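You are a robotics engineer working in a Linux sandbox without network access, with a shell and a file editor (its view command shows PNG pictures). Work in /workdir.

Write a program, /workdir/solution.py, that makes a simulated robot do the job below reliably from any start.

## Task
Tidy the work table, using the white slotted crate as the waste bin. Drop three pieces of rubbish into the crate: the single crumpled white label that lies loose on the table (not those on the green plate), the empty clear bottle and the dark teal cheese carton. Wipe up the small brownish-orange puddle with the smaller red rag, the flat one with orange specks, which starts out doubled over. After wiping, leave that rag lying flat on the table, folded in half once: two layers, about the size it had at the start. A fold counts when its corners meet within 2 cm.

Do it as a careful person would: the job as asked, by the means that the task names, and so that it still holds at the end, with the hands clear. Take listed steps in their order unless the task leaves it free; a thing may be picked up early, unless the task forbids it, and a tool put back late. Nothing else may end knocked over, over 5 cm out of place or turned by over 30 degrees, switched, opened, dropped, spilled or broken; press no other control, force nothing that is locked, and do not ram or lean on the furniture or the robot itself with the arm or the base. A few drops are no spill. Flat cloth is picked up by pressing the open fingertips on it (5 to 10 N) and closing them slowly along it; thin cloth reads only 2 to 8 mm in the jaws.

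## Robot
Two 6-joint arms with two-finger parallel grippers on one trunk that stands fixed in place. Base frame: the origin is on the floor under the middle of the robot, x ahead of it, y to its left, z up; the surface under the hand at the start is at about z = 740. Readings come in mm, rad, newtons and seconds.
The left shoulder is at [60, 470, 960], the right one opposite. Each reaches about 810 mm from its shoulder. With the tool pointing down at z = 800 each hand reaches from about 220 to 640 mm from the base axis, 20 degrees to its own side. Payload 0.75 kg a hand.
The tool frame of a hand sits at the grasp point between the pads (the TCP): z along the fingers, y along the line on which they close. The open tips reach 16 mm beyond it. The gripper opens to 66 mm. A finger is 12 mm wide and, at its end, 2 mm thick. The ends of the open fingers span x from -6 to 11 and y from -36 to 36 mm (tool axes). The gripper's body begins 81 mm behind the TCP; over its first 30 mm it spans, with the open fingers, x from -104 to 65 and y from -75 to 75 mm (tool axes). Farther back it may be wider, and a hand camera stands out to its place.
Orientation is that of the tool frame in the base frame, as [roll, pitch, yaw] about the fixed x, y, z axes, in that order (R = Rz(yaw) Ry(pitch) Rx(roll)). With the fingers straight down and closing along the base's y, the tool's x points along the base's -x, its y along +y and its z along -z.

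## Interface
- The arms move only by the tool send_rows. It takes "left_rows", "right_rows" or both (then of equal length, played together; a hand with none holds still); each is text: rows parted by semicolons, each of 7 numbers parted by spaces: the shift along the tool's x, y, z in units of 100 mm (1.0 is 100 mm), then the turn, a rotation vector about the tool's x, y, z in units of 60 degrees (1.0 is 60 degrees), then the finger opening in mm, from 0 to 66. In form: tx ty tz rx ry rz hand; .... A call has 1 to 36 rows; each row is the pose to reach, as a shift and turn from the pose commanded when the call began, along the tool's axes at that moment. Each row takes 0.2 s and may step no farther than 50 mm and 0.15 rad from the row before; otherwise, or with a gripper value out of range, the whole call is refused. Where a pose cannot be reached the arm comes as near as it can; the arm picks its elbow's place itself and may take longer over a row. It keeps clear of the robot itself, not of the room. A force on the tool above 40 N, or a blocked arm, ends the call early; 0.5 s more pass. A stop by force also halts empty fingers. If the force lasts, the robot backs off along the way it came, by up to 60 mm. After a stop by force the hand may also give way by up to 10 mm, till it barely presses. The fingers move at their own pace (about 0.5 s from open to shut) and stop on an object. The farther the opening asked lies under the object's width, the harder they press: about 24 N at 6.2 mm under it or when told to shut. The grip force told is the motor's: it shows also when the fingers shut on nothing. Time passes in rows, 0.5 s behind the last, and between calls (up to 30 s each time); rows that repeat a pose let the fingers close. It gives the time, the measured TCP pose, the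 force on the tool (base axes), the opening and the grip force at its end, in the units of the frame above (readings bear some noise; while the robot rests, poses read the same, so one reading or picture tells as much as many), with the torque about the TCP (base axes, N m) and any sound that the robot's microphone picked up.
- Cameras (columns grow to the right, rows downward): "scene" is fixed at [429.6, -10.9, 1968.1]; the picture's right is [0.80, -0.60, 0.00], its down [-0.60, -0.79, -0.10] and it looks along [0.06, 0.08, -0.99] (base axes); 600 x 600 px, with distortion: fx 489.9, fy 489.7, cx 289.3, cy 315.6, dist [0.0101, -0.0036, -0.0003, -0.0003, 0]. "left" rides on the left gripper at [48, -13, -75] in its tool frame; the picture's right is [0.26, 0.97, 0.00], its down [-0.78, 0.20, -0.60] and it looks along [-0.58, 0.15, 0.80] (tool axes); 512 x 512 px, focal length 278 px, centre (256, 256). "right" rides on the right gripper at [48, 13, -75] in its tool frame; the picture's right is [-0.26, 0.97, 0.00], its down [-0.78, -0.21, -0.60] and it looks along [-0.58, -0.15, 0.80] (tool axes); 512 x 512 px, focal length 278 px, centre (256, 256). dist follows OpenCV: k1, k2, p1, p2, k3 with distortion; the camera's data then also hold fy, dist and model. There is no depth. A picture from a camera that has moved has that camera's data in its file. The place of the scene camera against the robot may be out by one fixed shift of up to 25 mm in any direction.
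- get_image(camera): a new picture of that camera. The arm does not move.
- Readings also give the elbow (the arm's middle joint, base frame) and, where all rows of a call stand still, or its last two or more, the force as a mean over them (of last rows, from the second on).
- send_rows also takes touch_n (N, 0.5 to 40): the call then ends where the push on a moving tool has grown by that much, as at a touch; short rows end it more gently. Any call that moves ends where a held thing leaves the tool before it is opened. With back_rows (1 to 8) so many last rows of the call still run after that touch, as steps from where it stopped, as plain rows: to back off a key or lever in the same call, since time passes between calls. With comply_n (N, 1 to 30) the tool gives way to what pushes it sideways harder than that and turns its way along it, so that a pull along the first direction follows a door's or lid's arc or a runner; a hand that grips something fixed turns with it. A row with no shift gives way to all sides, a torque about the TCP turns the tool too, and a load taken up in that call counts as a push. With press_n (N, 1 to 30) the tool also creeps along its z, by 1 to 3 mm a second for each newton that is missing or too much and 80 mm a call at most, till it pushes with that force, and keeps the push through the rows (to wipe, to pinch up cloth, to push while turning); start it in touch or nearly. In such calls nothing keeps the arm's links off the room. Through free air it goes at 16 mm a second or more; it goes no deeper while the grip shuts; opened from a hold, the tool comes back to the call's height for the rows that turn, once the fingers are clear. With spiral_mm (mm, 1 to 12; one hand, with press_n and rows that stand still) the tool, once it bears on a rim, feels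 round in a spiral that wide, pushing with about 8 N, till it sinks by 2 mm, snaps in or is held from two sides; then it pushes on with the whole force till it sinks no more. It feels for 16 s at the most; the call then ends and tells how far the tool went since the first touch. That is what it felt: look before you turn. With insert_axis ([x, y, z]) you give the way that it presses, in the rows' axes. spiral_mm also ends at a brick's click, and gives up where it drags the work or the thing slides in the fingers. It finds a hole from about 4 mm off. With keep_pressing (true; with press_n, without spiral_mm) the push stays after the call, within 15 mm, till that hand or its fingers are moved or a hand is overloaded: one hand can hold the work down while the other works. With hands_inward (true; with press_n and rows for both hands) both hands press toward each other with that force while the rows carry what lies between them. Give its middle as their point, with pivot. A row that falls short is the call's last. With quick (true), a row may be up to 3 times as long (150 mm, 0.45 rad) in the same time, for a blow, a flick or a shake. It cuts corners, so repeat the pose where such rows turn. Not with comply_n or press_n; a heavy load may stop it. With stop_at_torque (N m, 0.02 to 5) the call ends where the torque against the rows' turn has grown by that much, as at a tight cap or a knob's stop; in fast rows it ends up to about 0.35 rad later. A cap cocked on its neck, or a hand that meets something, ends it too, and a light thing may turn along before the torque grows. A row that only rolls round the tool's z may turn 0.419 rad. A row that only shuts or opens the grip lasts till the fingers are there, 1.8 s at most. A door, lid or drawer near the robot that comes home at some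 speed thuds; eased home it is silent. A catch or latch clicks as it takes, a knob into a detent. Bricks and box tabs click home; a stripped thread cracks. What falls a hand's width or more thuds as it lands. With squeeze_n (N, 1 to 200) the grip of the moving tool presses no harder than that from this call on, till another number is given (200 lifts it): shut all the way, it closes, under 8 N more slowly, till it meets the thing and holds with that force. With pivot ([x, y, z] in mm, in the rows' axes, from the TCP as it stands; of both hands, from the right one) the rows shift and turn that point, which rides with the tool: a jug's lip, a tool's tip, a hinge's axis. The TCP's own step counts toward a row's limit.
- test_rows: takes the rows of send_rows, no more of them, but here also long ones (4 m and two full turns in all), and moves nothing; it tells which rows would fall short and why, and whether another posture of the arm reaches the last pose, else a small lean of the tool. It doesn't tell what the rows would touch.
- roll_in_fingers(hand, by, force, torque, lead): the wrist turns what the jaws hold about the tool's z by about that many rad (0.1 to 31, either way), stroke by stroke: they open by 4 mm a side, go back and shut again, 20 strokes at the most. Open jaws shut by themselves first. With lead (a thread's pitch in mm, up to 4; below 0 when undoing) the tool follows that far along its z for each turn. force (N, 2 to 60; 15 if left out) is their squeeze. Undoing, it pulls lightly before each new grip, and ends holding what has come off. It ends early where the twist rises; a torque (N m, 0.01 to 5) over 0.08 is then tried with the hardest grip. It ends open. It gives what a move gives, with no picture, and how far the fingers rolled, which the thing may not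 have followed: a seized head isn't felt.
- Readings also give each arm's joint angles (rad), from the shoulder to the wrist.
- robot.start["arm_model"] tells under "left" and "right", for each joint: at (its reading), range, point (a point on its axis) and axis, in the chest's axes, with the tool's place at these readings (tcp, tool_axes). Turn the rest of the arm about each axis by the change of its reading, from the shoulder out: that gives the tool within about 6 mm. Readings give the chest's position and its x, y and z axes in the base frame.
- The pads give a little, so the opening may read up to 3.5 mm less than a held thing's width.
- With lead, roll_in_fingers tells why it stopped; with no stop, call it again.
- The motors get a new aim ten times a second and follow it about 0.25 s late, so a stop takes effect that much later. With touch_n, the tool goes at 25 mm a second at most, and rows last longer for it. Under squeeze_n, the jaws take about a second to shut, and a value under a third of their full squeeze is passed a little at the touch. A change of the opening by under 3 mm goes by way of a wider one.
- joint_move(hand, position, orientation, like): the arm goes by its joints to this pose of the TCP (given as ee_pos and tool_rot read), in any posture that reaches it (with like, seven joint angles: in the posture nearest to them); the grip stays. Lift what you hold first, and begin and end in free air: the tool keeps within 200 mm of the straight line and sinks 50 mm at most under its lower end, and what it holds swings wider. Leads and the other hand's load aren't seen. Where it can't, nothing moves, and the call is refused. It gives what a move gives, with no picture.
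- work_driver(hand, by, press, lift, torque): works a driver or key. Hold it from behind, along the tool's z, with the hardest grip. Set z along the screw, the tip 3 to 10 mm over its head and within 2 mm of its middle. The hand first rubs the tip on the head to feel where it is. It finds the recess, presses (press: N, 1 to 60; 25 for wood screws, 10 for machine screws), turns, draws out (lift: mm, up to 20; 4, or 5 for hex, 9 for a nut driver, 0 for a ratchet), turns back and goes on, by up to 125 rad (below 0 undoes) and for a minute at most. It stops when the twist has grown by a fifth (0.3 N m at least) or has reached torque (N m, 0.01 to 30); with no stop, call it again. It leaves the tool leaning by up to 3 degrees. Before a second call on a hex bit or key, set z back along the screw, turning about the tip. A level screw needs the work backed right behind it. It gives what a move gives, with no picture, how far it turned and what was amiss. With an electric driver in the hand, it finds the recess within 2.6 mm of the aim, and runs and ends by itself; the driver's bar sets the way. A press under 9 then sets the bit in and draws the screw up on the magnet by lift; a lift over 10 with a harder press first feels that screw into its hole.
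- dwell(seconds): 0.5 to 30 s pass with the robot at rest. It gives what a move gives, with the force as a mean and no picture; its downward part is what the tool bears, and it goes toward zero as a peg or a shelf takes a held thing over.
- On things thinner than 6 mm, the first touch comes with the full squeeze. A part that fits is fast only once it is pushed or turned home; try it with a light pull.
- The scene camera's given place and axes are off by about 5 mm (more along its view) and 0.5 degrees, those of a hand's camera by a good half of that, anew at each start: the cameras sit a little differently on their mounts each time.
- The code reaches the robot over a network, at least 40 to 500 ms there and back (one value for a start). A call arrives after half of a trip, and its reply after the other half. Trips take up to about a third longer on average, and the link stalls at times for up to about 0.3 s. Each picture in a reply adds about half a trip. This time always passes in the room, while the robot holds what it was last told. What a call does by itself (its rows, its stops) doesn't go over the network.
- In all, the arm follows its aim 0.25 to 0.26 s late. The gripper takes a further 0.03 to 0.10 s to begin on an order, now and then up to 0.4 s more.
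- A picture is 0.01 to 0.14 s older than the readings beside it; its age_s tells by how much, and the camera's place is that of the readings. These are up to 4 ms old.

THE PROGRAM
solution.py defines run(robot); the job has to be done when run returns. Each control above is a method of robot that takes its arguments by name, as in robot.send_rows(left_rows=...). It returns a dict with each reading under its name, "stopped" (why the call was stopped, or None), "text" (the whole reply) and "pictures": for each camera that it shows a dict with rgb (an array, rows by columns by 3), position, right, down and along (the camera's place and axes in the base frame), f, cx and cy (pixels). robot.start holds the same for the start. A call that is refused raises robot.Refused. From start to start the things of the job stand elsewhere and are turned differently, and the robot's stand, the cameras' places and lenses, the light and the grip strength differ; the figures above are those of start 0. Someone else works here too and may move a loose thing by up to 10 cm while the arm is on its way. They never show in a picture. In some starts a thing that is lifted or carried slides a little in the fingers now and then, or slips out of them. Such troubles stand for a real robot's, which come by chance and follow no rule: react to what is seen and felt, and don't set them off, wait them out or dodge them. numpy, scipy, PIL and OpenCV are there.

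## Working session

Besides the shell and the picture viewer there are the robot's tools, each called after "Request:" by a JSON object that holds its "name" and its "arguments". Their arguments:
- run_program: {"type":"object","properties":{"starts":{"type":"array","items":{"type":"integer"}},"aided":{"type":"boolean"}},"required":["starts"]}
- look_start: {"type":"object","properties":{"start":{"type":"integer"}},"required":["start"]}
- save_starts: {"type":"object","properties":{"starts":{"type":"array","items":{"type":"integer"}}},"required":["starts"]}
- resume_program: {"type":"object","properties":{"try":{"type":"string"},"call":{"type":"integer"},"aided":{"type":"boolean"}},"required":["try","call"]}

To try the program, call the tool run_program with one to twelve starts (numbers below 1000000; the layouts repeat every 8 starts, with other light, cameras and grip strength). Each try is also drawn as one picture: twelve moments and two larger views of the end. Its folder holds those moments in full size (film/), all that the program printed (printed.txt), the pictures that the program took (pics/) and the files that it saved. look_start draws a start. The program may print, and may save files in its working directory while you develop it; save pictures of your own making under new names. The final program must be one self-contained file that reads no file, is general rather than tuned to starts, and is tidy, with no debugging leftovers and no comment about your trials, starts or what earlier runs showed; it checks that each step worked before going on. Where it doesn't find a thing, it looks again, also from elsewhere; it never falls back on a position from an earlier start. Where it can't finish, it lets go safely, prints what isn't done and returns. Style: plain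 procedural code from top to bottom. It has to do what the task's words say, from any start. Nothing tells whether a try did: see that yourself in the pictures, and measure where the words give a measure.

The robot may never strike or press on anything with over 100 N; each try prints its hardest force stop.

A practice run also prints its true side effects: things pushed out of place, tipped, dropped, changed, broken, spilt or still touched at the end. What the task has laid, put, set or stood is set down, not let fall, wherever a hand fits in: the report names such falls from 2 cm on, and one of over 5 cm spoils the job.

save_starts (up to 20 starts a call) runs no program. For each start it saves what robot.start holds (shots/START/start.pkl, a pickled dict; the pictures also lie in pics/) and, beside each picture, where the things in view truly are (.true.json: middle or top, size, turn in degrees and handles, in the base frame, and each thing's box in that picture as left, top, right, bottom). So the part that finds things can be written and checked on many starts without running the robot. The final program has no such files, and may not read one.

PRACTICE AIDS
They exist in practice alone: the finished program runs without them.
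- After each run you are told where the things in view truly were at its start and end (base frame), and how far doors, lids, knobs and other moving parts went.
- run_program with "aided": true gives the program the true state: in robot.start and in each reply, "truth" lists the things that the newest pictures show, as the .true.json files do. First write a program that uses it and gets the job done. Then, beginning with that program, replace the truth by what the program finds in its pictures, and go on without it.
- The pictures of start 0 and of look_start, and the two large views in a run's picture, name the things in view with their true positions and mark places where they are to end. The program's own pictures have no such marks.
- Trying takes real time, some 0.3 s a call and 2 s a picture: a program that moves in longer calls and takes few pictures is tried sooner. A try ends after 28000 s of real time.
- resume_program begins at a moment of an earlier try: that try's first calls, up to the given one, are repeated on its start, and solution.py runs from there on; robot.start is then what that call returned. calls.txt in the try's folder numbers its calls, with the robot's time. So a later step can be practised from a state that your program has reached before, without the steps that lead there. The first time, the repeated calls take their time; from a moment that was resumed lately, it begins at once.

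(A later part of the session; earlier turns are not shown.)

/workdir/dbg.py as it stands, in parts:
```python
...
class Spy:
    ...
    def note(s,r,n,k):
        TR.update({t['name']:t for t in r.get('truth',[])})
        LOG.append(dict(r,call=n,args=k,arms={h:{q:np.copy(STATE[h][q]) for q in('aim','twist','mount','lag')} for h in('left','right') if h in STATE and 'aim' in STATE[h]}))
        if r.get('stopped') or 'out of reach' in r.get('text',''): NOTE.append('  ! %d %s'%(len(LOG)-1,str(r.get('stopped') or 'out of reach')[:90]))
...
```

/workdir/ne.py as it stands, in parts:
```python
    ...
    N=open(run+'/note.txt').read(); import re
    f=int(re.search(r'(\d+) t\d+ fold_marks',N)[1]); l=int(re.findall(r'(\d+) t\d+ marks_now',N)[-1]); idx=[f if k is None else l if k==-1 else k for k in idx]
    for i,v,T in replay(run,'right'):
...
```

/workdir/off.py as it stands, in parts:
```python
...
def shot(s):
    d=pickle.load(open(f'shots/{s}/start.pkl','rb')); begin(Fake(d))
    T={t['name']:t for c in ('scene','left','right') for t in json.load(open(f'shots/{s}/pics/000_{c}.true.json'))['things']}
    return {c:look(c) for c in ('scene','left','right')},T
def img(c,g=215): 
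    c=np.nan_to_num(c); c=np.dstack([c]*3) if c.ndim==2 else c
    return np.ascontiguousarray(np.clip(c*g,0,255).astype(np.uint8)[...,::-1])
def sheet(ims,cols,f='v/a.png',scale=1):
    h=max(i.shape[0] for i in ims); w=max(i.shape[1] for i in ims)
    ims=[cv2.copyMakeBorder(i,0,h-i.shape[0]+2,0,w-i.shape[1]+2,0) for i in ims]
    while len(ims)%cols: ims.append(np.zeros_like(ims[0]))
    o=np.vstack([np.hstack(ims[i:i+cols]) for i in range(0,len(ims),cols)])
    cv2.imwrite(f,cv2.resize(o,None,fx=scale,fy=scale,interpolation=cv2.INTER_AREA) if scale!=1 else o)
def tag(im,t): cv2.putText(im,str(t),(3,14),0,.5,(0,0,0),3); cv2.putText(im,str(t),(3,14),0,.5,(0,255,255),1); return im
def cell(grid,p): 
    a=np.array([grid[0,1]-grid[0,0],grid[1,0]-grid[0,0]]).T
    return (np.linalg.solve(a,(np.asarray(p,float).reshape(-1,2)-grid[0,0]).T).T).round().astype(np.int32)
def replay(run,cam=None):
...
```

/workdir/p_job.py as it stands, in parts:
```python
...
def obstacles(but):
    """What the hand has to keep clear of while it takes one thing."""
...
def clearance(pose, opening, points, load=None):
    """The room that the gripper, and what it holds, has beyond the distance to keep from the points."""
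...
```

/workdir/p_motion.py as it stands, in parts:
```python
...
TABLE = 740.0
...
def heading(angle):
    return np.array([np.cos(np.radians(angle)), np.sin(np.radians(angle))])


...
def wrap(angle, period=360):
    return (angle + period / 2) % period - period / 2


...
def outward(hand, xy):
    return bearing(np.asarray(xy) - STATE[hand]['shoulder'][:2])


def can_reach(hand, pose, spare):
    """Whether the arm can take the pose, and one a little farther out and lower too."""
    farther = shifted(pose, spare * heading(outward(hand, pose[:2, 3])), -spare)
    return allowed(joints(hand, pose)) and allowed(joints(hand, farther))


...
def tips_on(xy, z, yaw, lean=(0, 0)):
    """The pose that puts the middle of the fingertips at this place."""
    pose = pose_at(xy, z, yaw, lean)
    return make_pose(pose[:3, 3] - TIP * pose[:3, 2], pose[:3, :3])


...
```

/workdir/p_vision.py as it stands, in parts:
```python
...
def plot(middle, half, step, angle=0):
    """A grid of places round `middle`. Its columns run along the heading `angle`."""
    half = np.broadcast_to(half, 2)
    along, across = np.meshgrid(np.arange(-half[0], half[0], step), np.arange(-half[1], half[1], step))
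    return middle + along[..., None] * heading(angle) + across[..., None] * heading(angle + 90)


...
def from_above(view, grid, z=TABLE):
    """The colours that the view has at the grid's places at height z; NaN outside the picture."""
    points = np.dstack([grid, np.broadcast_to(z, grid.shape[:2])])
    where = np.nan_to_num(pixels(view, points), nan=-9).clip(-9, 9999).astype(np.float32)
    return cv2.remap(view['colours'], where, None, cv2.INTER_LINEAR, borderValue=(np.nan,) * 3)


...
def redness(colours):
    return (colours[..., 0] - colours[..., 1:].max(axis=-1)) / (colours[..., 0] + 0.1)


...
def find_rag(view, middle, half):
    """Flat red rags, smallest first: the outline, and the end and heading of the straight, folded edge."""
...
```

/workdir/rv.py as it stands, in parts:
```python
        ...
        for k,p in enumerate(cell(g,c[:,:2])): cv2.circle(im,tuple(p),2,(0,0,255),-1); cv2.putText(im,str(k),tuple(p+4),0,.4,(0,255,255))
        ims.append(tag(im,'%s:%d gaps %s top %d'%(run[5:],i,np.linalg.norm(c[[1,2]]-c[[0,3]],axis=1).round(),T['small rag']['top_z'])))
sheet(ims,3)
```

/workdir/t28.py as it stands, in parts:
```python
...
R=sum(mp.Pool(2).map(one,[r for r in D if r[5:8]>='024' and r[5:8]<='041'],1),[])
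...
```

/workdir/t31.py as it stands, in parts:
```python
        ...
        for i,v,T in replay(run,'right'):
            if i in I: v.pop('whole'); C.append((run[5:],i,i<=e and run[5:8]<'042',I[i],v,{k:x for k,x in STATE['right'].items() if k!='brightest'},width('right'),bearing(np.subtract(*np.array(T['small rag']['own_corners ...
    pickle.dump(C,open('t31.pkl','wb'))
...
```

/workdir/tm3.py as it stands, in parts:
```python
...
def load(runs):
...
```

Request:
{"name": "run_program", "arguments": {"starts": [189,184,188,190], "aided": true}}

```text
start 189: the program ran to its end; ended at 151 s after 83 calls; force stops 0; side effects: none; picture: runs/050_start189/film.png
truly, at the start (base frame, mm): crumpled label middle [360.0, 200.0, 742.0], its own corners [[342.0, 220.0, 740.0], [338.0, 184.0, 742.0], [378.0, 180.0, 742.0], [382.0, 216.0, 740.0]], 100% lying open; slotted crate middle [708.0, 359.0, 812.0], turned -60.0 degrees; empty bottle middle [521.0, 8.0, 817.0], turned 78.0 degrees; cheese carton middle [320.0, 100.0, 757.0], turned -90.0 degrees; small rag middle [380.0, -20.0, 742.0], its own corners [[278.0, -24.0, 740.0], [300.0, -20.0, 743.0], [465.0, -64.0, 744.0], [446.0, -92.0, 740.0]], 69% lying open; white work table top [588.0, -83.0, 740.0], turned -90.0 degrees; bottle cap middle [521.0, 8.0, 888.0], turned 78.0 degrees; paper label middle [526.0, -175.0, 750.0], its own corners [[505.0, -192.0, 756.0], [510.0, -152.0, 756.0], [548.0, -157.0, 746.0], [543.0, -197.0, 745.0]], 100% lying open; glue cap middle [461.0, -271.0, 753.0], turned -56.0 degrees; paper label middle [542.0, -141.0, 751.0], its own corners [[557.0, -165.0, 745.0], [565.0, -126.0, 748.0], [528.0, -119.0, 762.0], [518.0, -157.0, 753.0]], 100%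 lying open; paper label middle [540.0, -151.0, 751.0], its own corners [[516.0, -141.0, 761.0], [552.0, -126.0, 752.0], [566.0, -162.0, 746.0], [528.0, -177.0, 749.0]], 100% lying open; paper label middle [537.0, -206.0, 748.0], its own corners [[516.0, -188.0, 753.0], [520.0, -228.0, 753.0], [559.0, -223.0, 746.0], [554.0, -184.0, 743.0]], 100% lying open; paper label middle [581.0, -115.0, 750.0], its own corners [[608.0, -107.0, 750.0], [573.0, -89.0, 759.0], [554.0, -123.0, 751.0], [589.0, -141.0, 743.0]], 100% lying open; paper label middle [565.0, -163.0, 745.0], its own corners [[575.0, -189.0, 744.0], [591.0, -152.0, 744.0], [554.0, -137.0, 749.0], [539.0, -174.0, 748.0]], 100% lying open; paper label middle [545.0, -218.0, 748.0], its own corners [[521.0, -204.0, 751.0], [531.0, -242.0, 753.0], [569.0, -233.0, 746.0], [559.0, -194.0, 745.0]], 100% lying open; paper label middle [554.0, -193.0, 745.0], its own corners [[566.0, -219.0, 744.0], [529.0, -205.0, 750.0], [543.0, -167.0, 746.0], [580.0, -182.0, 743.0]], 100% lying open
truly, at the end (base frame, mm): crumpled label middle [360.0, 200.0, 742.0], its own corners [[342.0, 220.0, 740.0], [338.0, 184.0, 742.0], [378.0, 180.0, 742.0], [382.0, 216.0, 740.0]], 100% lying open; slotted crate middle [708.0, 359.0, 812.0], turned -60.0 degrees; empty bottle middle [521.0, 8.0, 817.0], turned 78.0 degrees; cheese carton middle [320.0, 100.0, 757.0], turned -90.0 degrees; small rag middle [323.0, -224.0, 743.0], its own corners [[227.0, -237.0, 743.0], [237.0, -227.0, 743.0], [396.0, -282.0, 744.0], [395.0, -283.0, 740.0]], 61% lying open; white work table top [588.0, -83.0, 740.0], turned -90.0 degrees; glue cap middle [461.0, -271.0, 753.0], turned -56.0 degrees; paper label middle [526.0, -175.0, 750.0], its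 own corners [[505.0, -192.0, 756.0], [510.0, -152.0, 756.0], [548.0, -157.0, 746.0], [543.0, -197.0, 745.0]], 100% lying open; paper label middle [537.0, -206.0, 748.0], its own corners [[516.0, -188.0, 753.0], [520.0, -228.0, 753.0], [559.0, -223.0, 746.0], [554.0, -184.0, 743.0]], 100% lying open; bottle cap middle [521.0, 8.0, 888.0], turned 78.0 degrees; paper label middle [545.0, -218.0, 748.0], its own corners [[521.0, -204.0, 751.0], [531.0, -242.0, 753.0], [569.0, -233.0, 746.0], [559.0, -194.0, 745.0]], 100% lying open; paper label middle [540.0, -151.0, 751.0], its own corners [[516.0, -141.0, 761.0], [552.0, -126.0, 752.0], [566.0, -162.0, 746.0], [528.0, -177.0, 749.0]], 100% lying open; paper label middle [542.0, -141.0, 751.0], its own corners [[557.0, -165.0, 745.0], [565.0, -126.0, 748.0], [528.0, -119.0, 762.0], [518.0, -157.0, 753.0]], 100% lying open; paper label middle [553.0, -232.0, 749.0], its own corners [[565.0, -207.0, 746.0], [528.0, -219.0, 752.0], [542.0, -256.0, 757.0], [578.0, -244.0, 746.0]], 100% lying open; paper label middle [556.0, -237.0, 748.0], its own corners [[583.0, -243.0, 744.0], [562.0, -210.0, 743.0], [529.0, -231.0, 751.0], [551.0, -265.0, 753.0]], 100% lying open; paper label middle [554.0, -193.0, 745.0], its own corners [[566.0, -219.0, 744.0], [529.0, -205.0, 750.0], [543.0, -167.0, 746.0], [580.0, -182.0, 743.0]], 100% lying open
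9.4 11.5 11.8 1.2 g 27.1 1|
TRUE [  9. -11.   1.  -1.] = [14.  4.] top 756 open 0.61 calls 84 cpu 5

start 184: the program ran to its end; ended at 193 s after 108 calls; force stops 0; side effects: none; picture: runs/050_start184/film.png
truly, at the start (base frame, mm): crumpled label middle [360.0, 200.0, 742.0], its own corners [[342.0, 220.0, 740.0], [338.0, 183.0, 742.0], [378.0, 180.0, 742.0], [382.0, 216.0, 740.0]], 100% lying open; slotted crate middle [785.0, 331.0, 812.0], turned -6.0 degrees; empty bottle middle [432.0, 248.0, 817.0], turned -44.0 degrees; cheese carton middle [320.0, 100.0, 757.0], turned -90.0 degrees; small rag middle [380.0, -20.0, 742.0], its own corners [[278.0, -24.0, 740.0], [300.0, -20.0, 743.0], [465.0, -64.0, 744.0], [446.0, -92.0, 740.0]], 69% lying open; white work table top [587.0, -84.0, 740.0], turned -90.0 degrees; bottle cap middle [432.0, 248.0, 888.0], turned -44.0 degrees; paper label middle [526.0, -175.0, 750.0], its own corners [[505.0, -192.0, 756.0], [510.0, -153.0, 756.0], [548.0, -157.0, 746.0], [543.0, -197.0, 745.0]], 100% lying open; paper label middle [542.0, -142.0, 751.0], its own corners [[557.0, -165.0, 745.0], [565.0, -126.0, 748.0], [528.0, -120.0, 762.0], [518.0, -157.0, 753.0]], 100% lying open; paper label middle [540.0, -152.0, 751.0], its own corners [[516.0, -141.0, 761.0], [552.0, -126.0, 752.0], [566.0, -163.0, 746.0], [528.0, -177.0, 749.0]], 100% lying open; glue cap middle [461.0, -271.0, 753.0], turned -57.0 degrees; paper label middle [537.0, -206.0, 748.0], its own corners [[516.0, -188.0, 753.0], [520.0, -228.0, 753.0], [559.0, -224.0, 746.0], [554.0, -184.0, 743.0]], 100% lying open; paper label middle [581.0, -115.0, 750.0], its own corners [[608.0, -107.0, 750.0], [573.0, -89.0,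 759.0], [554.0, -123.0, 751.0], [589.0, -141.0, 743.0]], 100% lying open; paper label middle [565.0, -163.0, 745.0], its own corners [[575.0, -189.0, 744.0], [591.0, -152.0, 744.0], [554.0, -137.0, 749.0], [539.0, -174.0, 748.0]], 100% lying open; paper label middle [554.0, -193.0, 745.0], its own corners [[566.0, -219.0, 744.0], [529.0, -205.0, 750.0], [543.0, -168.0, 746.0], [580.0, -182.0, 743.0]], 100% lying open; bottle cap middle [690.0, -64.0, 888.0], turned -94.0 degrees
truly, at the end (base frame, mm): crumpled label middle [360.0, 200.0, 742.0], its own corners [[342.0, 220.0, 740.0], [338.0, 183.0, 742.0], [378.0, 180.0, 742.0], [382.0, 216.0, 740.0]], 100% lying open; slotted crate middle [785.0, 331.0, 812.0], turned -6.0 degrees; empty bottle middle [432.0, 248.0, 817.0], turned -44.0 degrees; cheese carton middle [320.0, 100.0, 757.0], turned -90.0 degrees; small rag middle [325.0, -229.0, 743.0], its own corners [[229.0, -238.0, 742.0], [239.0, -231.0, 743.0], [394.0, -291.0, 744.0], [398.0, -286.0, 740.0]], 58% lying open; white work table top [587.0, -84.0, 740.0], turned -90.0 degrees; glue cap middle [461.0, -271.0, 753.0], turned -57.0 degrees; paper label middle [526.0, -175.0, 750.0], its own corners [[505.0, -192.0, 756.0], [510.0, -153.0, 756.0], [548.0, -157.0, 746.0], [543.0, -197.0, 745.0]], 100% lying open; paper label middle [537.0, -206.0, 748.0], its own corners [[516.0, -188.0, 753.0], [520.0, -228.0, 753.0], [559.0, -224.0, 746.0], [554.0, -184.0, 743.0]], 100% lying open; paper label middle [545.0, -219.0, 748.0], its own corners [[521.0, -204.0, 751.0], [531.0, -243.0, 753.0], [569.0, -233.0, 746.0], [559.0, -194.0, 745.0]], 100% lying open; paper label middle [540.0, -152.0, 751.0], its own corners [[516.0, -141.0, 761.0], [552.0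, -126.0, 752.0], [566.0, -163.0, 746.0], [528.0, -177.0, 749.0]], 100% lying open; paper label middle [542.0, -142.0, 751.0], its own corners [[557.0, -165.0, 745.0], [565.0, -126.0, 748.0], [528.0, -120.0, 762.0], [518.0, -157.0, 753.0]], 100% lying open; paper label middle [553.0, -232.0, 749.0], its own corners [[565.0, -207.0, 746.0], [528.0, -219.0, 752.0], [542.0, -256.0, 757.0], [578.0, -245.0, 746.0]], 100% lying open; paper label middle [556.0, -237.0, 748.0], its own corners [[583.0, -244.0, 744.0], [562.0, -210.0, 743.0], [529.0, -231.0, 751.0], [551.0, -265.0, 753.0]], 100% lying open; paper label middle [554.0, -193.0, 745.0], its own corners [[566.0, -219.0, 744.0], [529.0, -205.0, 750.0], [543.0, -168.0, 746.0], [580.0, -182.0, 743.0]], 100% lying open; paper label middle [565.0, -163.0, 745.0], its own corners [[575.0, -189.0, 744.0], [591.0, -152.0, 744.0], [554.0, -137.0, 749.0], [539.0, -174.0, 748.0]], 100% lying open
9.5 11.8 10.9 13.3 1.5 g 23.7 1|
TRUE [ 9. -8. -4.  5.] = [12.  8.] top 755 open 0.58 calls 109 cpu 5

start 188: the program ran to its end; ended at 220 s after 141 calls; force stops 0; side effects: none; picture: runs/050_start188/film.png
truly, at the start (base frame, mm): crumpled label middle [360.0, 350.0, 742.0], its own corners [[342.0, 370.0, 740.0], [338.0, 334.0, 742.0], [378.0, 330.0, 742.0], [382.0, 366.0, 740.0]], 100% lying open; slotted crate middle [716.0, 372.0, 812.0], turned -90.0 degrees; empty bottle middle [411.0, 251.0, 817.0], turned 167.0 degrees; cheese carton middle [320.0, 250.0, 757.0], turned -90.0 degrees; small rag middle [380.0, 130.0, 742.0], its own corners [[278.0, 126.0, 740.0], [300.0, 130.0, 743.0], [465.0, 86.0, 744.0], [446.0, 58.0, 740.0]], 69% lying open; white work table top [588.0, 67.0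, 740.0], turned -90.0 degrees; bottle cap middle [411.0, 251.0, 888.0], turned 167.0 degrees; large rag middle [320.0, -370.0, 751.0], its own corners [[279.0, -273.0, 740.0], [336.0, -466.0, 740.0], [389.0, -445.0, 740.0], [337.0, -270.0, 740.0]], 43% lying open; paper strip middle [551.0, -281.0, 740.0], its own corners [[562.0, -274.0, 741.0], [522.0, -284.0, 740.0], [524.0, -290.0, 740.0], [578.0, -281.0, 741.0]], 100% lying open; label sheet middle [701.0, -394.0, 741.0], its own corners [[560.0, -267.0, 740.0], [530.0, -475.0, 740.0], [840.0, -520.0, 746.0], [870.0, -313.0, 751.0]], 100% lying open; paper strip middle [706.0, -343.0, 741.0], its own corners [[593.0, -338.0, 741.0], [593.0, -341.0, 741.0], [815.0, -360.0, 744.0], [767.0, -340.0, 741.0]], 100% lying open
truly, at the end (base frame, mm): crumpled label middle [360.0, 350.0, 742.0], its own corners [[342.0, 370.0, 740.0], [338.0, 334.0, 742.0], [378.0, 330.0, 742.0], [382.0, 366.0, 740.0]], 100% lying open; slotted crate middle [716.0, 372.0, 812.0], turned -90.0 degrees; empty bottle middle [411.0, 251.0, 817.0], turned 167.0 degrees; cheese carton middle [320.0, 250.0, 757.0], turned -90.0 degrees; small rag middle [330.0, -82.0, 743.0], its own corners [[232.0, -85.0, 740.0], [246.0, -84.0, 743.0], [407.0, -141.0, 745.0], [394.0, -148.0, 740.0]], 61% lying open; white work table top [588.0, 67.0, 740.0], turned -90.0 degrees; glue cap middle [461.0, -121.0, 753.0], turned -56.0 degrees; paper label middle [526.0, -25.0, 750.0], its own corners [[505.0, -42.0, 756.0], [510.0, -2.0, 756.0], [548.0, -7.0, 746.0], [543.0, -47.0, 745.0]], 100% lying open; paper label middle [537.0, -56.0, 748.0], its own corners [[516.0, -38.0, 753.0], [520.0, -78.0, 753.0], [559.0, -73.0, 746.0], [554.0, -34.0, 743.0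]], 100% lying open; paper label middle [545.0, -68.0, 748.0], its own corners [[521.0, -54.0, 751.0], [531.0, -92.0, 753.0], [569.0, -83.0, 746.0], [559.0, -44.0, 745.0]], 100% lying open; paper label middle [540.0, -1.0, 751.0], its own corners [[516.0, 9.0, 761.0], [552.0, 24.0, 752.0], [566.0, -12.0, 746.0], [528.0, -27.0, 749.0]], 100% lying open; paper label middle [553.0, -82.0, 749.0], its own corners [[565.0, -57.0, 746.0], [528.0, -69.0, 752.0], [542.0, -106.0, 757.0], [578.0, -94.0, 746.0]], 100% lying open; paper label middle [542.0, 9.0, 751.0], its own corners [[557.0, -15.0, 745.0], [565.0, 24.0, 748.0], [528.0, 31.0, 762.0], [518.0, -7.0, 753.0]], 100% lying open; paper label middle [556.0, -87.0, 748.0], its own corners [[583.0, -93.0, 744.0], [562.0, -60.0, 743.0], [529.0, -81.0, 751.0], [551.0, -115.0, 753.0]], 100% lying open; paper label middle [554.0, -43.0, 745.0], its own corners [[566.0, -69.0, 744.0], [529.0, -55.0, 750.0], [543.0, -17.0, 746.0], [580.0, -32.0, 743.0]], 100% lying open; paper label middle [570.0, -71.0, 745.0], its own corners [[575.0, -99.0, 747.0], [598.0, -66.0, 743.0], [565.0, -43.0, 744.0], [543.0, -76.0, 749.0]], 100% lying open
7.2 10.1 11.3 12.7 1.4 g 0.2 0| 8.0 1.2 g 21.0 1| 9.0 1.0 g 21.1 1|
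TRUE [14. -3. 12. -9.] = [14. 16.] top 754 open 0.61 calls 142 cpu 9

start 190: the program ran to its end; ended at 137 s after 102 calls; force stops 0; side effects: none; picture: runs/050_start190/film.png
truly, at the start (base frame, mm): crumpled label middle [360.0, 250.0, 742.0], its own corners [[342.0, 270.0, 740.0], [338.0, 234.0, 742.0], [378.0, 230.0, 742.0], [382.0, 266.0, 740.0]], 100% lying open; slotted crate middle [762.0, 375.0, 812.0], turned 119.0 degrees; empty bottle middle [436.0, 212.0, 817.0], turned 24.0 degrees; cheese carton middle [320.0, 150.0, 757.0], turned -90.0 degrees; small rag middle [380.0, 30.0, 742.0], its own corners [[278.0, 26.0, 740.0], [300.0, 30.0, 743.0], [465.0, -14.0, 744.0], [446.0, -42.0, 740.0]], 69% lying open; white work table top [588.0, -33.0, 740.0], turned -90.0 degrees; bottle cap middle [436.0, 212.0, 888.0], turned 24.0 degrees; paper label middle [526.0, -125.0, 750.0], its own corners [[505.0, -142.0, 756.0], [510.0, -102.0, 756.0], [548.0, -107.0, 746.0], [543.0, -147.0, 745.0]], 100% lying open; glue cap middle [461.0, -221.0, 753.0], turned -56.0 degrees; paper label middle [542.0, -91.0, 751.0], its own corners [[557.0, -115.0, 745.0], [565.0, -76.0, 748.0], [528.0, -69.0, 762.0], [518.0, -107.0, 753.0]], 100% lying open; paper label middle [540.0, -101.0, 751.0], its own corners [[516.0, -91.0, 761.0], [552.0, -76.0, 752.0], [566.0, -112.0, 746.0], [528.0, -127.0, 749.0]], 100% lying open; paper label middle [537.0, -156.0, 748.0], its own corners [[516.0, -138.0, 753.0], [520.0, -178.0, 753.0], [559.0, -173.0, 746.0], [554.0, -134.0, 743.0]], 100% lying open; paper label middle [581.0, -65.0, 750.0], its own corners [[608.0, -57.0, 750.0], [573.0, -39.0, 759.0], [554.0, -73.0, 751.0], [589.0, -91.0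, 743.0]], 100% lying open; paper label middle [565.0, -113.0, 745.0], its own corners [[575.0, -139.0, 744.0], [591.0, -102.0, 744.0], [554.0, -87.0, 749.0], [539.0, -124.0, 748.0]], 100% lying open; paper label middle [545.0, -168.0, 748.0], its own corners [[521.0, -154.0, 751.0], [531.0, -192.0, 753.0], [569.0, -183.0, 746.0], [559.0, -144.0, 745.0]], 100% lying open; paper label middle [554.0, -143.0, 745.0], its own corners [[566.0, -169.0, 744.0], [529.0, -155.0, 750.0], [543.0, -117.0, 746.0], [580.0, -132.0, 743.0]], 100% lying open
truly, at the end (base frame, mm): crumpled label middle [360.0, 250.0, 742.0], its own corners [[342.0, 270.0, 740.0], [338.0, 234.0, 742.0], [378.0, 230.0, 742.0], [382.0, 266.0, 740.0]], 100% lying open; slotted crate middle [762.0, 375.0, 812.0], turned 119.0 degrees; empty bottle middle [436.0, 212.0, 817.0], turned 24.0 degrees; cheese carton middle [320.0, 150.0, 757.0], turned -90.0 degrees; small rag middle [326.0, -186.0, 743.0], its own corners [[230.0, -184.0, 740.0], [241.0, -187.0, 743.0], [388.0, -257.0, 743.0], [398.0, -245.0, 740.0]], 57% lying open; white work table top [588.0, -33.0, 740.0], turned -90.0 degrees; glue cap middle [461.0, -221.0, 753.0], turned -56.0 degrees; paper label middle [526.0, -125.0, 750.0], its own corners [[505.0, -142.0, 756.0], [510.0, -102.0, 756.0], [548.0, -107.0, 746.0], [543.0, -147.0, 745.0]], 100% lying open; paper label middle [537.0, -156.0, 748.0], its own corners [[516.0, -138.0, 753.0], [520.0, -178.0, 753.0], [559.0, -173.0, 746.0], [554.0, -134.0, 743.0]], 100% lying open; paper label middle [545.0, -168.0, 748.0], its own corners [[521.0, -154.0, 751.0], [531.0, -192.0, 753.0], [569.0, -183.0, 746.0], [559.0, -144.0, 745.0]], 100% lying open; paper label middle [540.0, -101.0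, 751.0], its own corners [[516.0, -91.0, 761.0], [552.0, -76.0, 752.0], [566.0, -112.0, 746.0], [528.0, -127.0, 749.0]], 100% lying open; paper label middle [553.0, -182.0, 749.0], its own corners [[565.0, -157.0, 746.0], [528.0, -169.0, 752.0], [542.0, -206.0, 757.0], [578.0, -194.0, 746.0]], 100% lying open; paper label middle [542.0, -91.0, 751.0], its own corners [[557.0, -115.0, 745.0], [565.0, -76.0, 748.0], [528.0, -69.0, 762.0], [518.0, -107.0, 753.0]], 100% lying open; paper label middle [556.0, -187.0, 748.0], its own corners [[583.0, -193.0, 744.0], [562.0, -160.0, 743.0], [529.0, -181.0, 751.0], [551.0, -215.0, 753.0]], 100% lying open; paper label middle [554.0, -143.0, 745.0], its own corners [[566.0, -169.0, 744.0], [529.0, -155.0, 750.0], [543.0, -117.0, 746.0], [580.0, -132.0, 743.0]], 100% lying open; paper label middle [570.0, -171.0, 745.0], its own corners [[575.0, -199.0, 747.0], [598.0, -166.0, 743.0], [565.0, -143.0, 744.0], [543.0, -176.0, 749.0]], 100% lying open
11.3 11.6 10.2 13.3 1.3 g 24.6 1|
TRUE [11.  1. -8. 13.] = [12. 16.] top 756 open 0.57 calls 103 cpu 6
```

```bash
cd /workdir; grep -n "fold_marks\|shut(right" runs/040_start165/note.txt | head -3 | cut -c1-120; k=$(grep "shut(right" runs/040_start165/note.txt | head -1 | cut -d' ' -f1); sed -n "$((k-1)),$((k+2))p" runs/040_start165/calls.txt; python mkfold.py "(nudge('right',grip=22,rows=8,hold=1,press_n=3),lift_off('right',5),nudge('right',grip=22,rows=5),go_clear('right'),2)[-1]" 040_start165:$k; echo $k
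```

```text
44:140 t280 fold_marks() -> seen [22. 37.] TRUE [ 21.  -9.  14. -30.] = [23. 33.] top 751 open 0.67
48:151 t303 shut(right 3) -> None at [ 316.3 -219.2  758.1] w 1.6 g 32.9
57:185 t364 shut(right 3) -> None at [ 335.1 -237.2  758. ] w 1.6 g 33.3
150 299.1 s get_image
151 303.3 s send_rows
152 305.1 s send_rows
153 306.3 s send_rows
151
```

Request:
{"name": "resume_program", "arguments": {"try": "040_start165", "call": 151, "aided": true}}

```text
start 165: the program ran to its end; ended at 698 s after 209 calls; force stops 0; side effects: none; picture: runs/051_start165/film.png
truly, at the start (base frame, mm): crumpled label middle [360.0, 200.0, 742.0], its own corners [[342.0, 220.0, 740.0], [338.0, 183.0, 742.0], [378.0, 180.0, 742.0], [382.0, 216.0, 740.0]], 100% lying open; slotted crate middle [708.0, 359.0, 812.0], turned -61.0 degrees; empty bottle middle [521.0, 8.0, 817.0], turned 78.0 degrees; cheese carton middle [320.0, 100.0, 757.0], turned -90.0 degrees; small rag middle [380.0, -20.0, 742.0], its own corners [[278.0, -24.0, 740.0], [300.0, -20.0, 743.0], [465.0, -64.0, 744.0], [446.0, -92.0, 740.0]], 69% lying open; white work table top [587.0, -84.0, 740.0], turned -90.0 degrees; bottle cap middle [521.0, 8.0, 888.0], turned 78.0 degrees; glue cap middle [461.0, -271.0, 753.0], turned -57.0 degrees; paper label middle [526.0, -175.0, 750.0], its own corners [[505.0, -192.0, 756.0], [510.0, -153.0, 756.0], [548.0, -157.0, 746.0], [543.0, -197.0, 745.0]], 100% lying open; paper label middle [542.0, -142.0, 751.0], its own corners [[557.0, -165.0, 745.0], [565.0, -126.0, 748.0], [528.0, -120.0, 762.0], [518.0, -157.0, 753.0]], 100% lying open; paper label middle [540.0, -152.0, 751.0], its own corners [[516.0, -141.0, 761.0], [552.0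, -126.0, 752.0], [566.0, -163.0, 746.0], [528.0, -177.0, 749.0]], 100% lying open; paper label middle [537.0, -206.0, 748.0], its own corners [[516.0, -188.0, 753.0], [520.0, -228.0, 753.0], [559.0, -224.0, 746.0], [554.0, -184.0, 743.0]], 100% lying open; paper label middle [545.0, -219.0, 748.0], its own corners [[521.0, -204.0, 751.0], [531.0, -243.0, 753.0], [569.0, -233.0, 746.0], [559.0, -194.0, 745.0]], 100% lying open; paper label middle [554.0, -193.0, 745.0], its own corners [[566.0, -219.0, 744.0], [529.0, -205.0, 750.0], [543.0, -168.0, 746.0], [580.0, -182.0, 743.0]], 100% lying open; paper label middle [581.0, -115.0, 750.0], its own corners [[608.0, -107.0, 750.0], [573.0, -89.0, 759.0], [554.0, -123.0, 751.0], [589.0, -141.0, 743.0]], 100% lying open; paper label middle [567.0, -169.0, 746.0], its own corners [[545.0, -187.0, 746.0], [585.0, -191.0, 744.0], [589.0, -151.0, 745.0], [549.0, -148.0, 749.0]], 100% lying open
truly, at the end (base frame, mm): crumpled label middle [728.0, 382.0, 749.0], its own corners [[744.0, 364.0, 749.0], [749.0, 389.0, 745.0], [713.0, 398.0, 752.0], [707.0, 372.0, 749.0]], 74% lying open; slotted crate middle [708.0, 359.0, 812.0], turned -61.0 degrees; empty bottle middle [653.0, 298.0, 769.0], turned -90.0 degrees; cheese carton middle [767.0, 441.0, 762.0], turned 12.0 degrees; small rag middle [401.0, -246.0, 751.0], its own corners [[394.0, -222.0, 741.0], [377.0, -282.0, 759.0], [480.0, -187.0, 741.0], [338.0, -249.0, 757.0]], 44% lying open; white work table top [587.0, -84.0, 740.0], turned -90.0 degrees; glue cap middle [461.0, -271.0, 753.0], turned -57.0 degrees; paper label middle [526.0, -175.0, 750.0], its own corners [[505.0, -192.0, 756.0], [510.0, -153.0, 756.0], [548.0, -157.0, 746.0], [543.0, -197.0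, 745.0]], 100% lying open; paper label middle [537.0, -206.0, 748.0], its own corners [[516.0, -188.0, 753.0], [520.0, -228.0, 753.0], [559.0, -224.0, 746.0], [554.0, -184.0, 743.0]], 100% lying open; paper label middle [545.0, -219.0, 748.0], its own corners [[521.0, -204.0, 751.0], [531.0, -243.0, 753.0], [569.0, -233.0, 746.0], [559.0, -194.0, 745.0]], 100% lying open; paper label middle [553.0, -232.0, 749.0], its own corners [[565.0, -207.0, 746.0], [528.0, -219.0, 752.0], [542.0, -256.0, 757.0], [578.0, -245.0, 746.0]], 100% lying open; paper label middle [556.0, -237.0, 748.0], its own corners [[583.0, -244.0, 744.0], [562.0, -210.0, 743.0], [529.0, -231.0, 751.0], [551.0, -265.0, 753.0]], 100% lying open; paper label middle [540.0, -152.0, 751.0], its own corners [[516.0, -141.0, 761.0], [552.0, -126.0, 752.0], [566.0, -163.0, 746.0], [528.0, -177.0, 749.0]], 100% lying open; paper label middle [554.0, -193.0, 745.0], its own corners [[566.0, -219.0, 744.0], [529.0, -205.0, 750.0], [543.0, -168.0, 746.0], [580.0, -182.0, 743.0]], 100% lying open; paper label middle [542.0, -142.0, 751.0], its own corners [[557.0, -165.0, 745.0], [565.0, -126.0, 748.0], [528.0, -120.0, 762.0], [518.0, -157.0, 753.0]], 100% lying open; paper label middle [570.0, -221.0, 745.0], its own corners [[575.0, -249.0, 747.0], [598.0, -216.0, 743.0], [565.0, -193.0, 744.0], [543.0, -226.0, 749.0]], 100% lying open
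TROUBLE the corners of the rag are 18 and 13 mm apart
040_start165:151 seen [22. 36.] TRUE [ 20.  -8.  15. -30.] = [21. 34.] top 751 | 8.7 1.4 g 32.9 seen [21. 29.] TRUE [ 17. -12.  24. -27.] = [21. 37.] top 756 | 9.9 1.8 g 33.0 seen [20. 23.] TRUE [ 16.  -9.  29. -26.] = [19. 41.] top 757 | 10.3 12.2 9.9 2.1 g 32.7 seen [19. 13.] TRUE [ 16. -11.  31. -24.] = [19. 41.] top 759 | seen [18. 13.] TRUE [ 16. -11.  31. -24.] = [19. 41.] top 759 | seen [19. 13.] TRUE [ 16. -11.  31. -24.] = [19. 41.] top 759 | seen [20. 14.] TRUE [ 16. -11.  31. -24.] = [19. 41.] top 759 | seen [19. 14.] TRUE [ 16. -11.  31. -24.] = [19. 41.] top 759 | 10.3 9.1 1.8 g 32.8 seen [18. 19.] TRUE [ 15.  -9.  29. -25.] = [18. 40.] top 757 | seen [18. 19.] TRUE [ 15.  -9.  29. -25.] = [18. 40.] top 757 | 13.4 15.9 13.0 14.5 seen [18. 13.] TRUE [ 15. -10.  25. -24.] = [18. 37.] top 756 | 8.3 0.0 g 26.3 seen [10. 27.] TRUE [  50.  -38. -151.  -35.] = [ 65. 156.] top 767 |
TRUE [  50.  -38. -151.  -35.] = [ 65. 156.] top 767 open 0.44 calls 210 cpu 29
```

```bash
cd /workdir; grep -v "drift\|seek" runs/051_start165/note.txt | cut -c1-150; cat > rv2.py <<'EOF'
# usage: rv2.py run idx... -> overhead views of the rag (all seek results if no idx)
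from off import *
import re
run=sys.argv[1]; S=[int(a) for a in sys.argv[2:]] or [int(a) for a in re.findall(r'(\d+) t\d+ marks_now',open(run+'/note.txt').read())]; ims=[]; last=None
for i,v,T in replay(run,'right'):
    if i not in S: continue
    c=np.array(T['small rag']['own_corners'])
    if last is not None and abs(c-last).max()<1.5: continue
    last=c; r=find_rag(v,np.array(T['small rag']['centre'][:2]),200); 
    m,a=(r[0]['middle'],r[0]['angle']) if r else (np.array(T['small rag']['centre'][:2]),-15)
    g=plot(m,[128,70],.6,a); C=from_above(v,g,743); R=np.nan_to_num(C[...,0]); med=np.median(R[redness(C)>.5]); im=img(np.dstack([(R/med-.45)/.85]*3),255); im[~(redness(C)>.3)]=(120,60,0)
    for k,p in enumerate(cell(g,c[:,:2])): cv2.circle(im,tuple(p),2,(0,0,255),-1); cv2.putText(im,str(k),tuple(p+4),0,.4,(0,255,255))
    ims.append(tag(im,'%d gaps %s top %d'%(i,np.linalg.norm(c[[1,2]]-c[[0,3]],axis=1).round(),T['small rag']['top_z'])))
sheet(ims,3)
EOF
python rv2.py runs/051_start165
```

```text
0 t303 fold_marks() -> seen [22. 37.] TRUE [ 22. -15.  16. -30.] = [27. 34.] top 762 open 0.63
8 t318 marks_now() -> seen [22. 36.] TRUE [ 20.  -8.  15. -30.] = [21. 34.] top 751 open 0.66
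18 t338 inset(right) -> 8.7 
18 t338 land(right) -> True 
19 t342 shut(right 3) -> None at [ 317.4 -221.   758.2] w 1.4 g 32.9
27 t359 pull_upper_layer(right) -> 1 TRUE [ 17. -12.  24. -27.] = [21. 37.] top 756 open 0.59
31 t365 marks_now() -> seen [21. 29.] TRUE [ 17. -12.  24. -27.] = [21. 37.] top 756 open 0.59
43 t388 inset(right) -> 9.9 
43 t388 land(right) -> True 
44 t397 shut(right 3) -> None at [ 333.1 -243.4  758. ] w 1.8 g 33.0
50 t408 pull_upper_layer(right) -> 2 TRUE [ 16.  -9.  29. -26.] = [19. 41.] top 757 open 0.57
52 t412 marks_now() -> seen [20. 23.] TRUE [ 16.  -9.  29. -26.] = [19. 41.] top 757 open 0.57
62 t433 inset(right) -> 10.3 
73 t450 inset(right) -> 12.2 
86 t470 inset(right) -> 9.9 
86 t470 land(right) -> True 
87 t475 shut(right 3) -> None at [ 334.2 -242.6  758.2] w 2.1 g 32.7
93 t486 pull_upper_layer(right) -> 2 TRUE [ 16. -11.  31. -24.] = [19. 41.] top 759 open 0.55
95 t490 marks_now() -> seen [19. 13.] TRUE [ 16. -11.  31. -24.] = [19. 41.] top 759 open 0.55
95 t490 pull_upper_layer(right) -> None TRUE [ 16. -11.  31. -24.] = [19. 41.] top 759 open 0.55
97 t494 marks_now() -> seen [18. 13.] TRUE [ 16. -11.  31. -24.] = [19. 41.] top 759 open 0.55
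97 t494 pull_upper_layer(right) -> None TRUE [ 16. -11.  31. -24.] = [19. 41.] top 759 open 0.55
99 t498 marks_now() -> seen [19. 13.] TRUE [ 16. -11.  31. -24.] = [19. 41.] top 759 open 0.55
99 t498 pull_upper_layer(right) -> None TRUE [ 16. -11.  31. -24.] = [19. 41.] top 759 open 0.55
101 t501 marks_now() -> seen [20. 14.] TRUE [ 16. -11.  31. -24.] = [19. 41.] top 759 open 0.55
101 t501 pull_upper_layer(right) -> None TRUE [ 16. -11.  31. -24.] = [19. 41.] top 759 open 0.55
103 t505 marks_now() -> seen [19. 14.] TRUE [ 16. -11.  31. -24.] = [19. 41.] top 759 open 0.55
115 t528 inset(right) -> 10.3 
126 t544 inset(right) -> 9.1 
126 t544 land(right) -> True 
127 t549 shut(right 3) -> None at [ 284.2 -260.7  758.1] w 1.8 g 32.8
133 t561 pull_upper_layer(right) -> 2 TRUE [ 15.  -9.  29. -25.] = [18. 40.] top 757 open 0.56
135 t564 marks_now() -> seen [18. 19.] TRUE [ 15.  -9.  29. -25.] = [18. 40.] top 757 open 0.56
135 t564 pull_upper_layer(right) -> None TRUE [ 15.  -9.  29. -25.] = [18. 40.] top 757 open 0.56
137 t568 marks_now() -> seen [18. 19.] TRUE [ 15.  -9.  29. -25.] = [18. 40.] top 757 open 0.56
147 t589 inset(right) -> 13.4 
160 t609 inset(right) -> 15.9 
171 t626 inset(right) -> 13.0 
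182 t643 inset(right) -> 14.5 
187 t651 land(right) -> False 
187 t651 pull_upper_layer(right) -> None TRUE [ 15. -10.  25. -24.] = [18. 37.] top 756 open 0.55
189 t656 marks_now() -> seen [18. 13.] TRUE [ 15. -10.  25. -24.] = [18. 37.] top 756 open 0.55
199 t677 inset(right) -> 8.3 
199 t677 land(right) -> True 
200 t683 shut(right 3) -> None at [ 366.4 -239.7  757.9] w 0.0 g 26.3
205 t691 pull_upper_layer(right) -> 0 TRUE [ 69. -29. -18. -68.] = [ 90. 144.] top 948 open 0.22
209 t698 marks_now() -> seen [10. 27.] TRUE [  50.  -38. -151.  -35.] = [ 65. 156.] top 767 open 0.44
```

View /workdir/v/a.png

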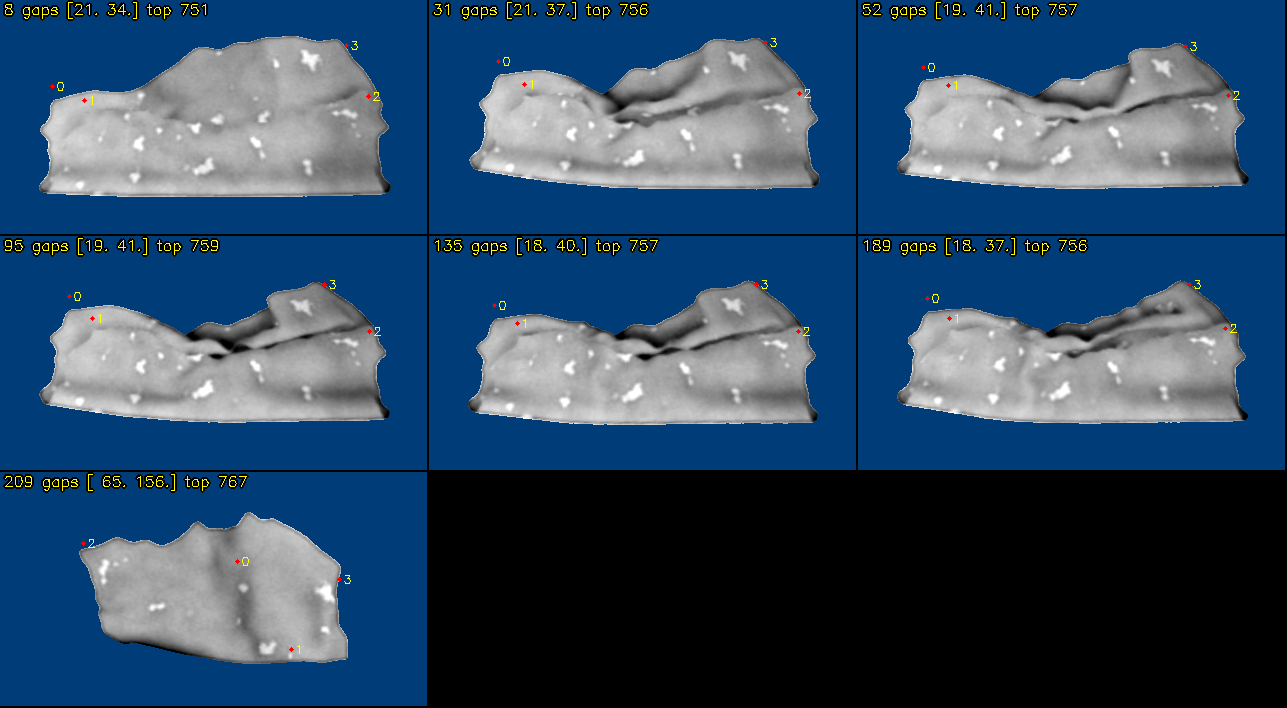

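```bash
cd /workdir && cat > t32.py <<'EOF'
# room and reach for the near-end pinch at different places and leans
from off import *
shot(0); stand=obstacles('rag')[0]; hand='right'
for handle,angle in (((250,-230),-50),((240,-230),-50),((232,-240),-55),((225,-240),-55),((232,-90),-55),((232,-240),-40),((232,-240),-70)):
    handle=np.array(handle,float); outwards=heading(angle-90); yaw=outward(hand,handle)+wrap(angle-outward(hand,handle),180); row=[]
    for lean in (-16,-12,-8,-4,0,4,8,12,16):
        p=tips_on(handle,TABLE,yaw,4*outwards+lean*heading(yaw)); row.append('%d:%s%.0f'%(lean,'' if can_reach(hand,p,10) else 'X',clearance(p,20,stand)))
    print(handle,angle,'yaw %.0f'%yaw,*row)
EOF
python t32.py; python - <<'EOF'
import pickle,numpy as np
L=pickle.load(open('/workdir/runs/051_start165/log.pkl','rb'))
for i in (8,95): print([t['own_corners'] for t in L[i]['truth'] if t['name']=='small rag'])
EOF
```

```text
[ 250. -230.] -50 yaw 130 -16:-32 -12:-32 -8:-29 -4:-23 0:-17 4:-11 8:-9 12:-7 16:-4
[ 240. -230.] -50 yaw 130 -16:-32 -12:-33 -8:-31 -4:-23 0:-17 4:-14 8:-15 12:-11 16:-10
[ 232. -240.] -55 yaw 125 -16:-32 -12:-32 -8:-29 -4:-24 0:-17 4:-18 8:-17 12:-13 16:-13
[ 225. -240.] -55 yaw 125 -16:-33 -12:-32 -8:-30 -4:-24 0:-18 4:-17 8:-19 12:-19 16:-19
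[232. -90.] -55 yaw 125 -16:-31 -12:-32 -8:-31 -4:-25 0:-18 4:-18 8:-19 12:-19 16:-13
[ 232. -240.] -40 yaw 140 -16:-32 -12:-31 -8:-33 -4:-27 0:-20 4:-17 8:-17 12:-16 16:-10
[ 232. -240.] -70 yaw 110 -16:-31 -12:-33 -8:-27 -4:-22 0:-16 4:-17 8:-19 12:-19 16:-20
[[[231.0, -217.0, 744.0], [252.0, -214.0, 744.0], [415.0, -263.0, 744.0], [394.0, -289.0, 740.0]]]
[[[234.0, -279.0, 741.0], [247.0, -265.0, 743.0], [412.0, -245.0, 753.0], [387.0, -275.0, 740.0]]]
```

```bash
cd /workdir && cat > t32.py <<'EOF'
# room and reach for the near-end pinch at different places and leans
from off import *
shot(0); stand=obstacles('rag')[0]; hand='right'
for handle,angle in (((250,-230),-46),((240,-230),-50),((232,-240),-55),((225,-240),-55),((245,-70),-55),((240,-260),-28),((240,-240),-70)):
  for flip in (0,180):
    handle=np.array(handle,float); outwards=heading(angle-90); yaw=angle+flip; row=[]
    for lean in (-20,-16,-12,-8,-4,0,4,8,12,16,20):
        p=tips_on(handle,TABLE,yaw,4*outwards+lean*heading(yaw)); row.append('%d:%s%.0f'%(lean,'' if can_reach(hand,p,10) else 'X',clearance(p,20,stand)))
    print(handle,angle,'yaw %.0f'%yaw,*row)
EOF
python t32.py; python - <<'EOF'
from off import *
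V,T=shot(0); print([k for k in T]); g=plot([250,-100],(250,330),1.0); cv2.imwrite('v/a.png',np.hstack([img(from_above(V['scene'],g,z)) for z in (740,833)]))
EOF
```

```text
[ 250. -230.] -46 yaw -46 -20:-3 -16:-5 -12:-6 -8:-8 -4:-10 0:-15 4:-19 8:-23 12:-27 16:-30 20:-32
[ 250. -230.] -46 yaw 134 -20:-32 -16:-32 -12:-32 -8:-29 -4:-23 0:-17 4:-10 8:-8 12:-6 16:-5 20:-3
[ 240. -230.] -50 yaw -50 -20:-8 -16:-10 -12:-11 -8:-12 -4:-12 0:-15 4:-19 8:-22 12:-29 16:-32 20:-31
[ 240. -230.] -50 yaw 130 -20:-31 -16:-32 -12:-33 -8:-31 -4:-23 0:-17 4:-14 8:-15 12:-11 16:-10 20:-8
[ 232. -240.] -55 yaw -55 -20:-13 -16:-13 -12:-13 -8:-13 -4:-13 0:-16 4:-20 8:-23 12:-27 16:-32 20:-30
[ 232. -240.] -55 yaw 125 -20:-30 -16:-32 -12:-32 -8:-29 -4:-24 0:-17 4:-18 8:-17 12:-13 16:-13 20:-13
[ 225. -240.] -55 yaw -55 -20:-16 -16:-16 -12:-18 -8:-18 -4:-17 0:-16 4:-20 8:-23 12:-30 16:-33 20:-31
[ 225. -240.] -55 yaw 125 -20:-31 -16:-33 -12:-32 -8:-30 -4:-24 0:-18 4:-17 8:-19 12:-19 16:-19 20:-19
[245. -70.] -55 yaw -55 -20:-8 -16:-8 -12:-9 -8:-10 -4:-12 0:-15 4:-18 8:-22 12:-27 16:-32 20:-31
[245. -70.] -55 yaw 125 -20:-31 -16:-32 -12:-33 -8:-28 -4:-22 0:-16 4:-12 8:-10 12:-9 16:-8 20:-8
[ 240. -260.] -28 yaw -28 -20:0 -16:-3 -12:-6 -8:-8 -4:-12 0:-16 4:-22 8:-26 12:-29 16:-32 20:-32
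[ 240. -260.] -28 yaw 152 -20:-32 -16:-32 -12:-32 -8:-33 -4:-27 0:-21 4:-15 8:-8 12:-6 16:-3 20:0
[ 240. -240.] -70 yaw -70 -20:-14 -16:-14 -12:-15 -8:-14 -4:-14 0:-14 4:-18 8:-21 12:-27 16:-32 20:-31
[ 240. -240.] -70 yaw 110 -20:-31 -16:-32 -12:-33 -8:-27 -4:-22 0:-16 4:-14 8:-14 12:-15 16:-14 20:-14
['crumpled label', 'slotted crate', 'empty bottle', 'cheese carton', 'small rag', 'white work table', 'bottle cap', 'paper label', 'glue cap']
```

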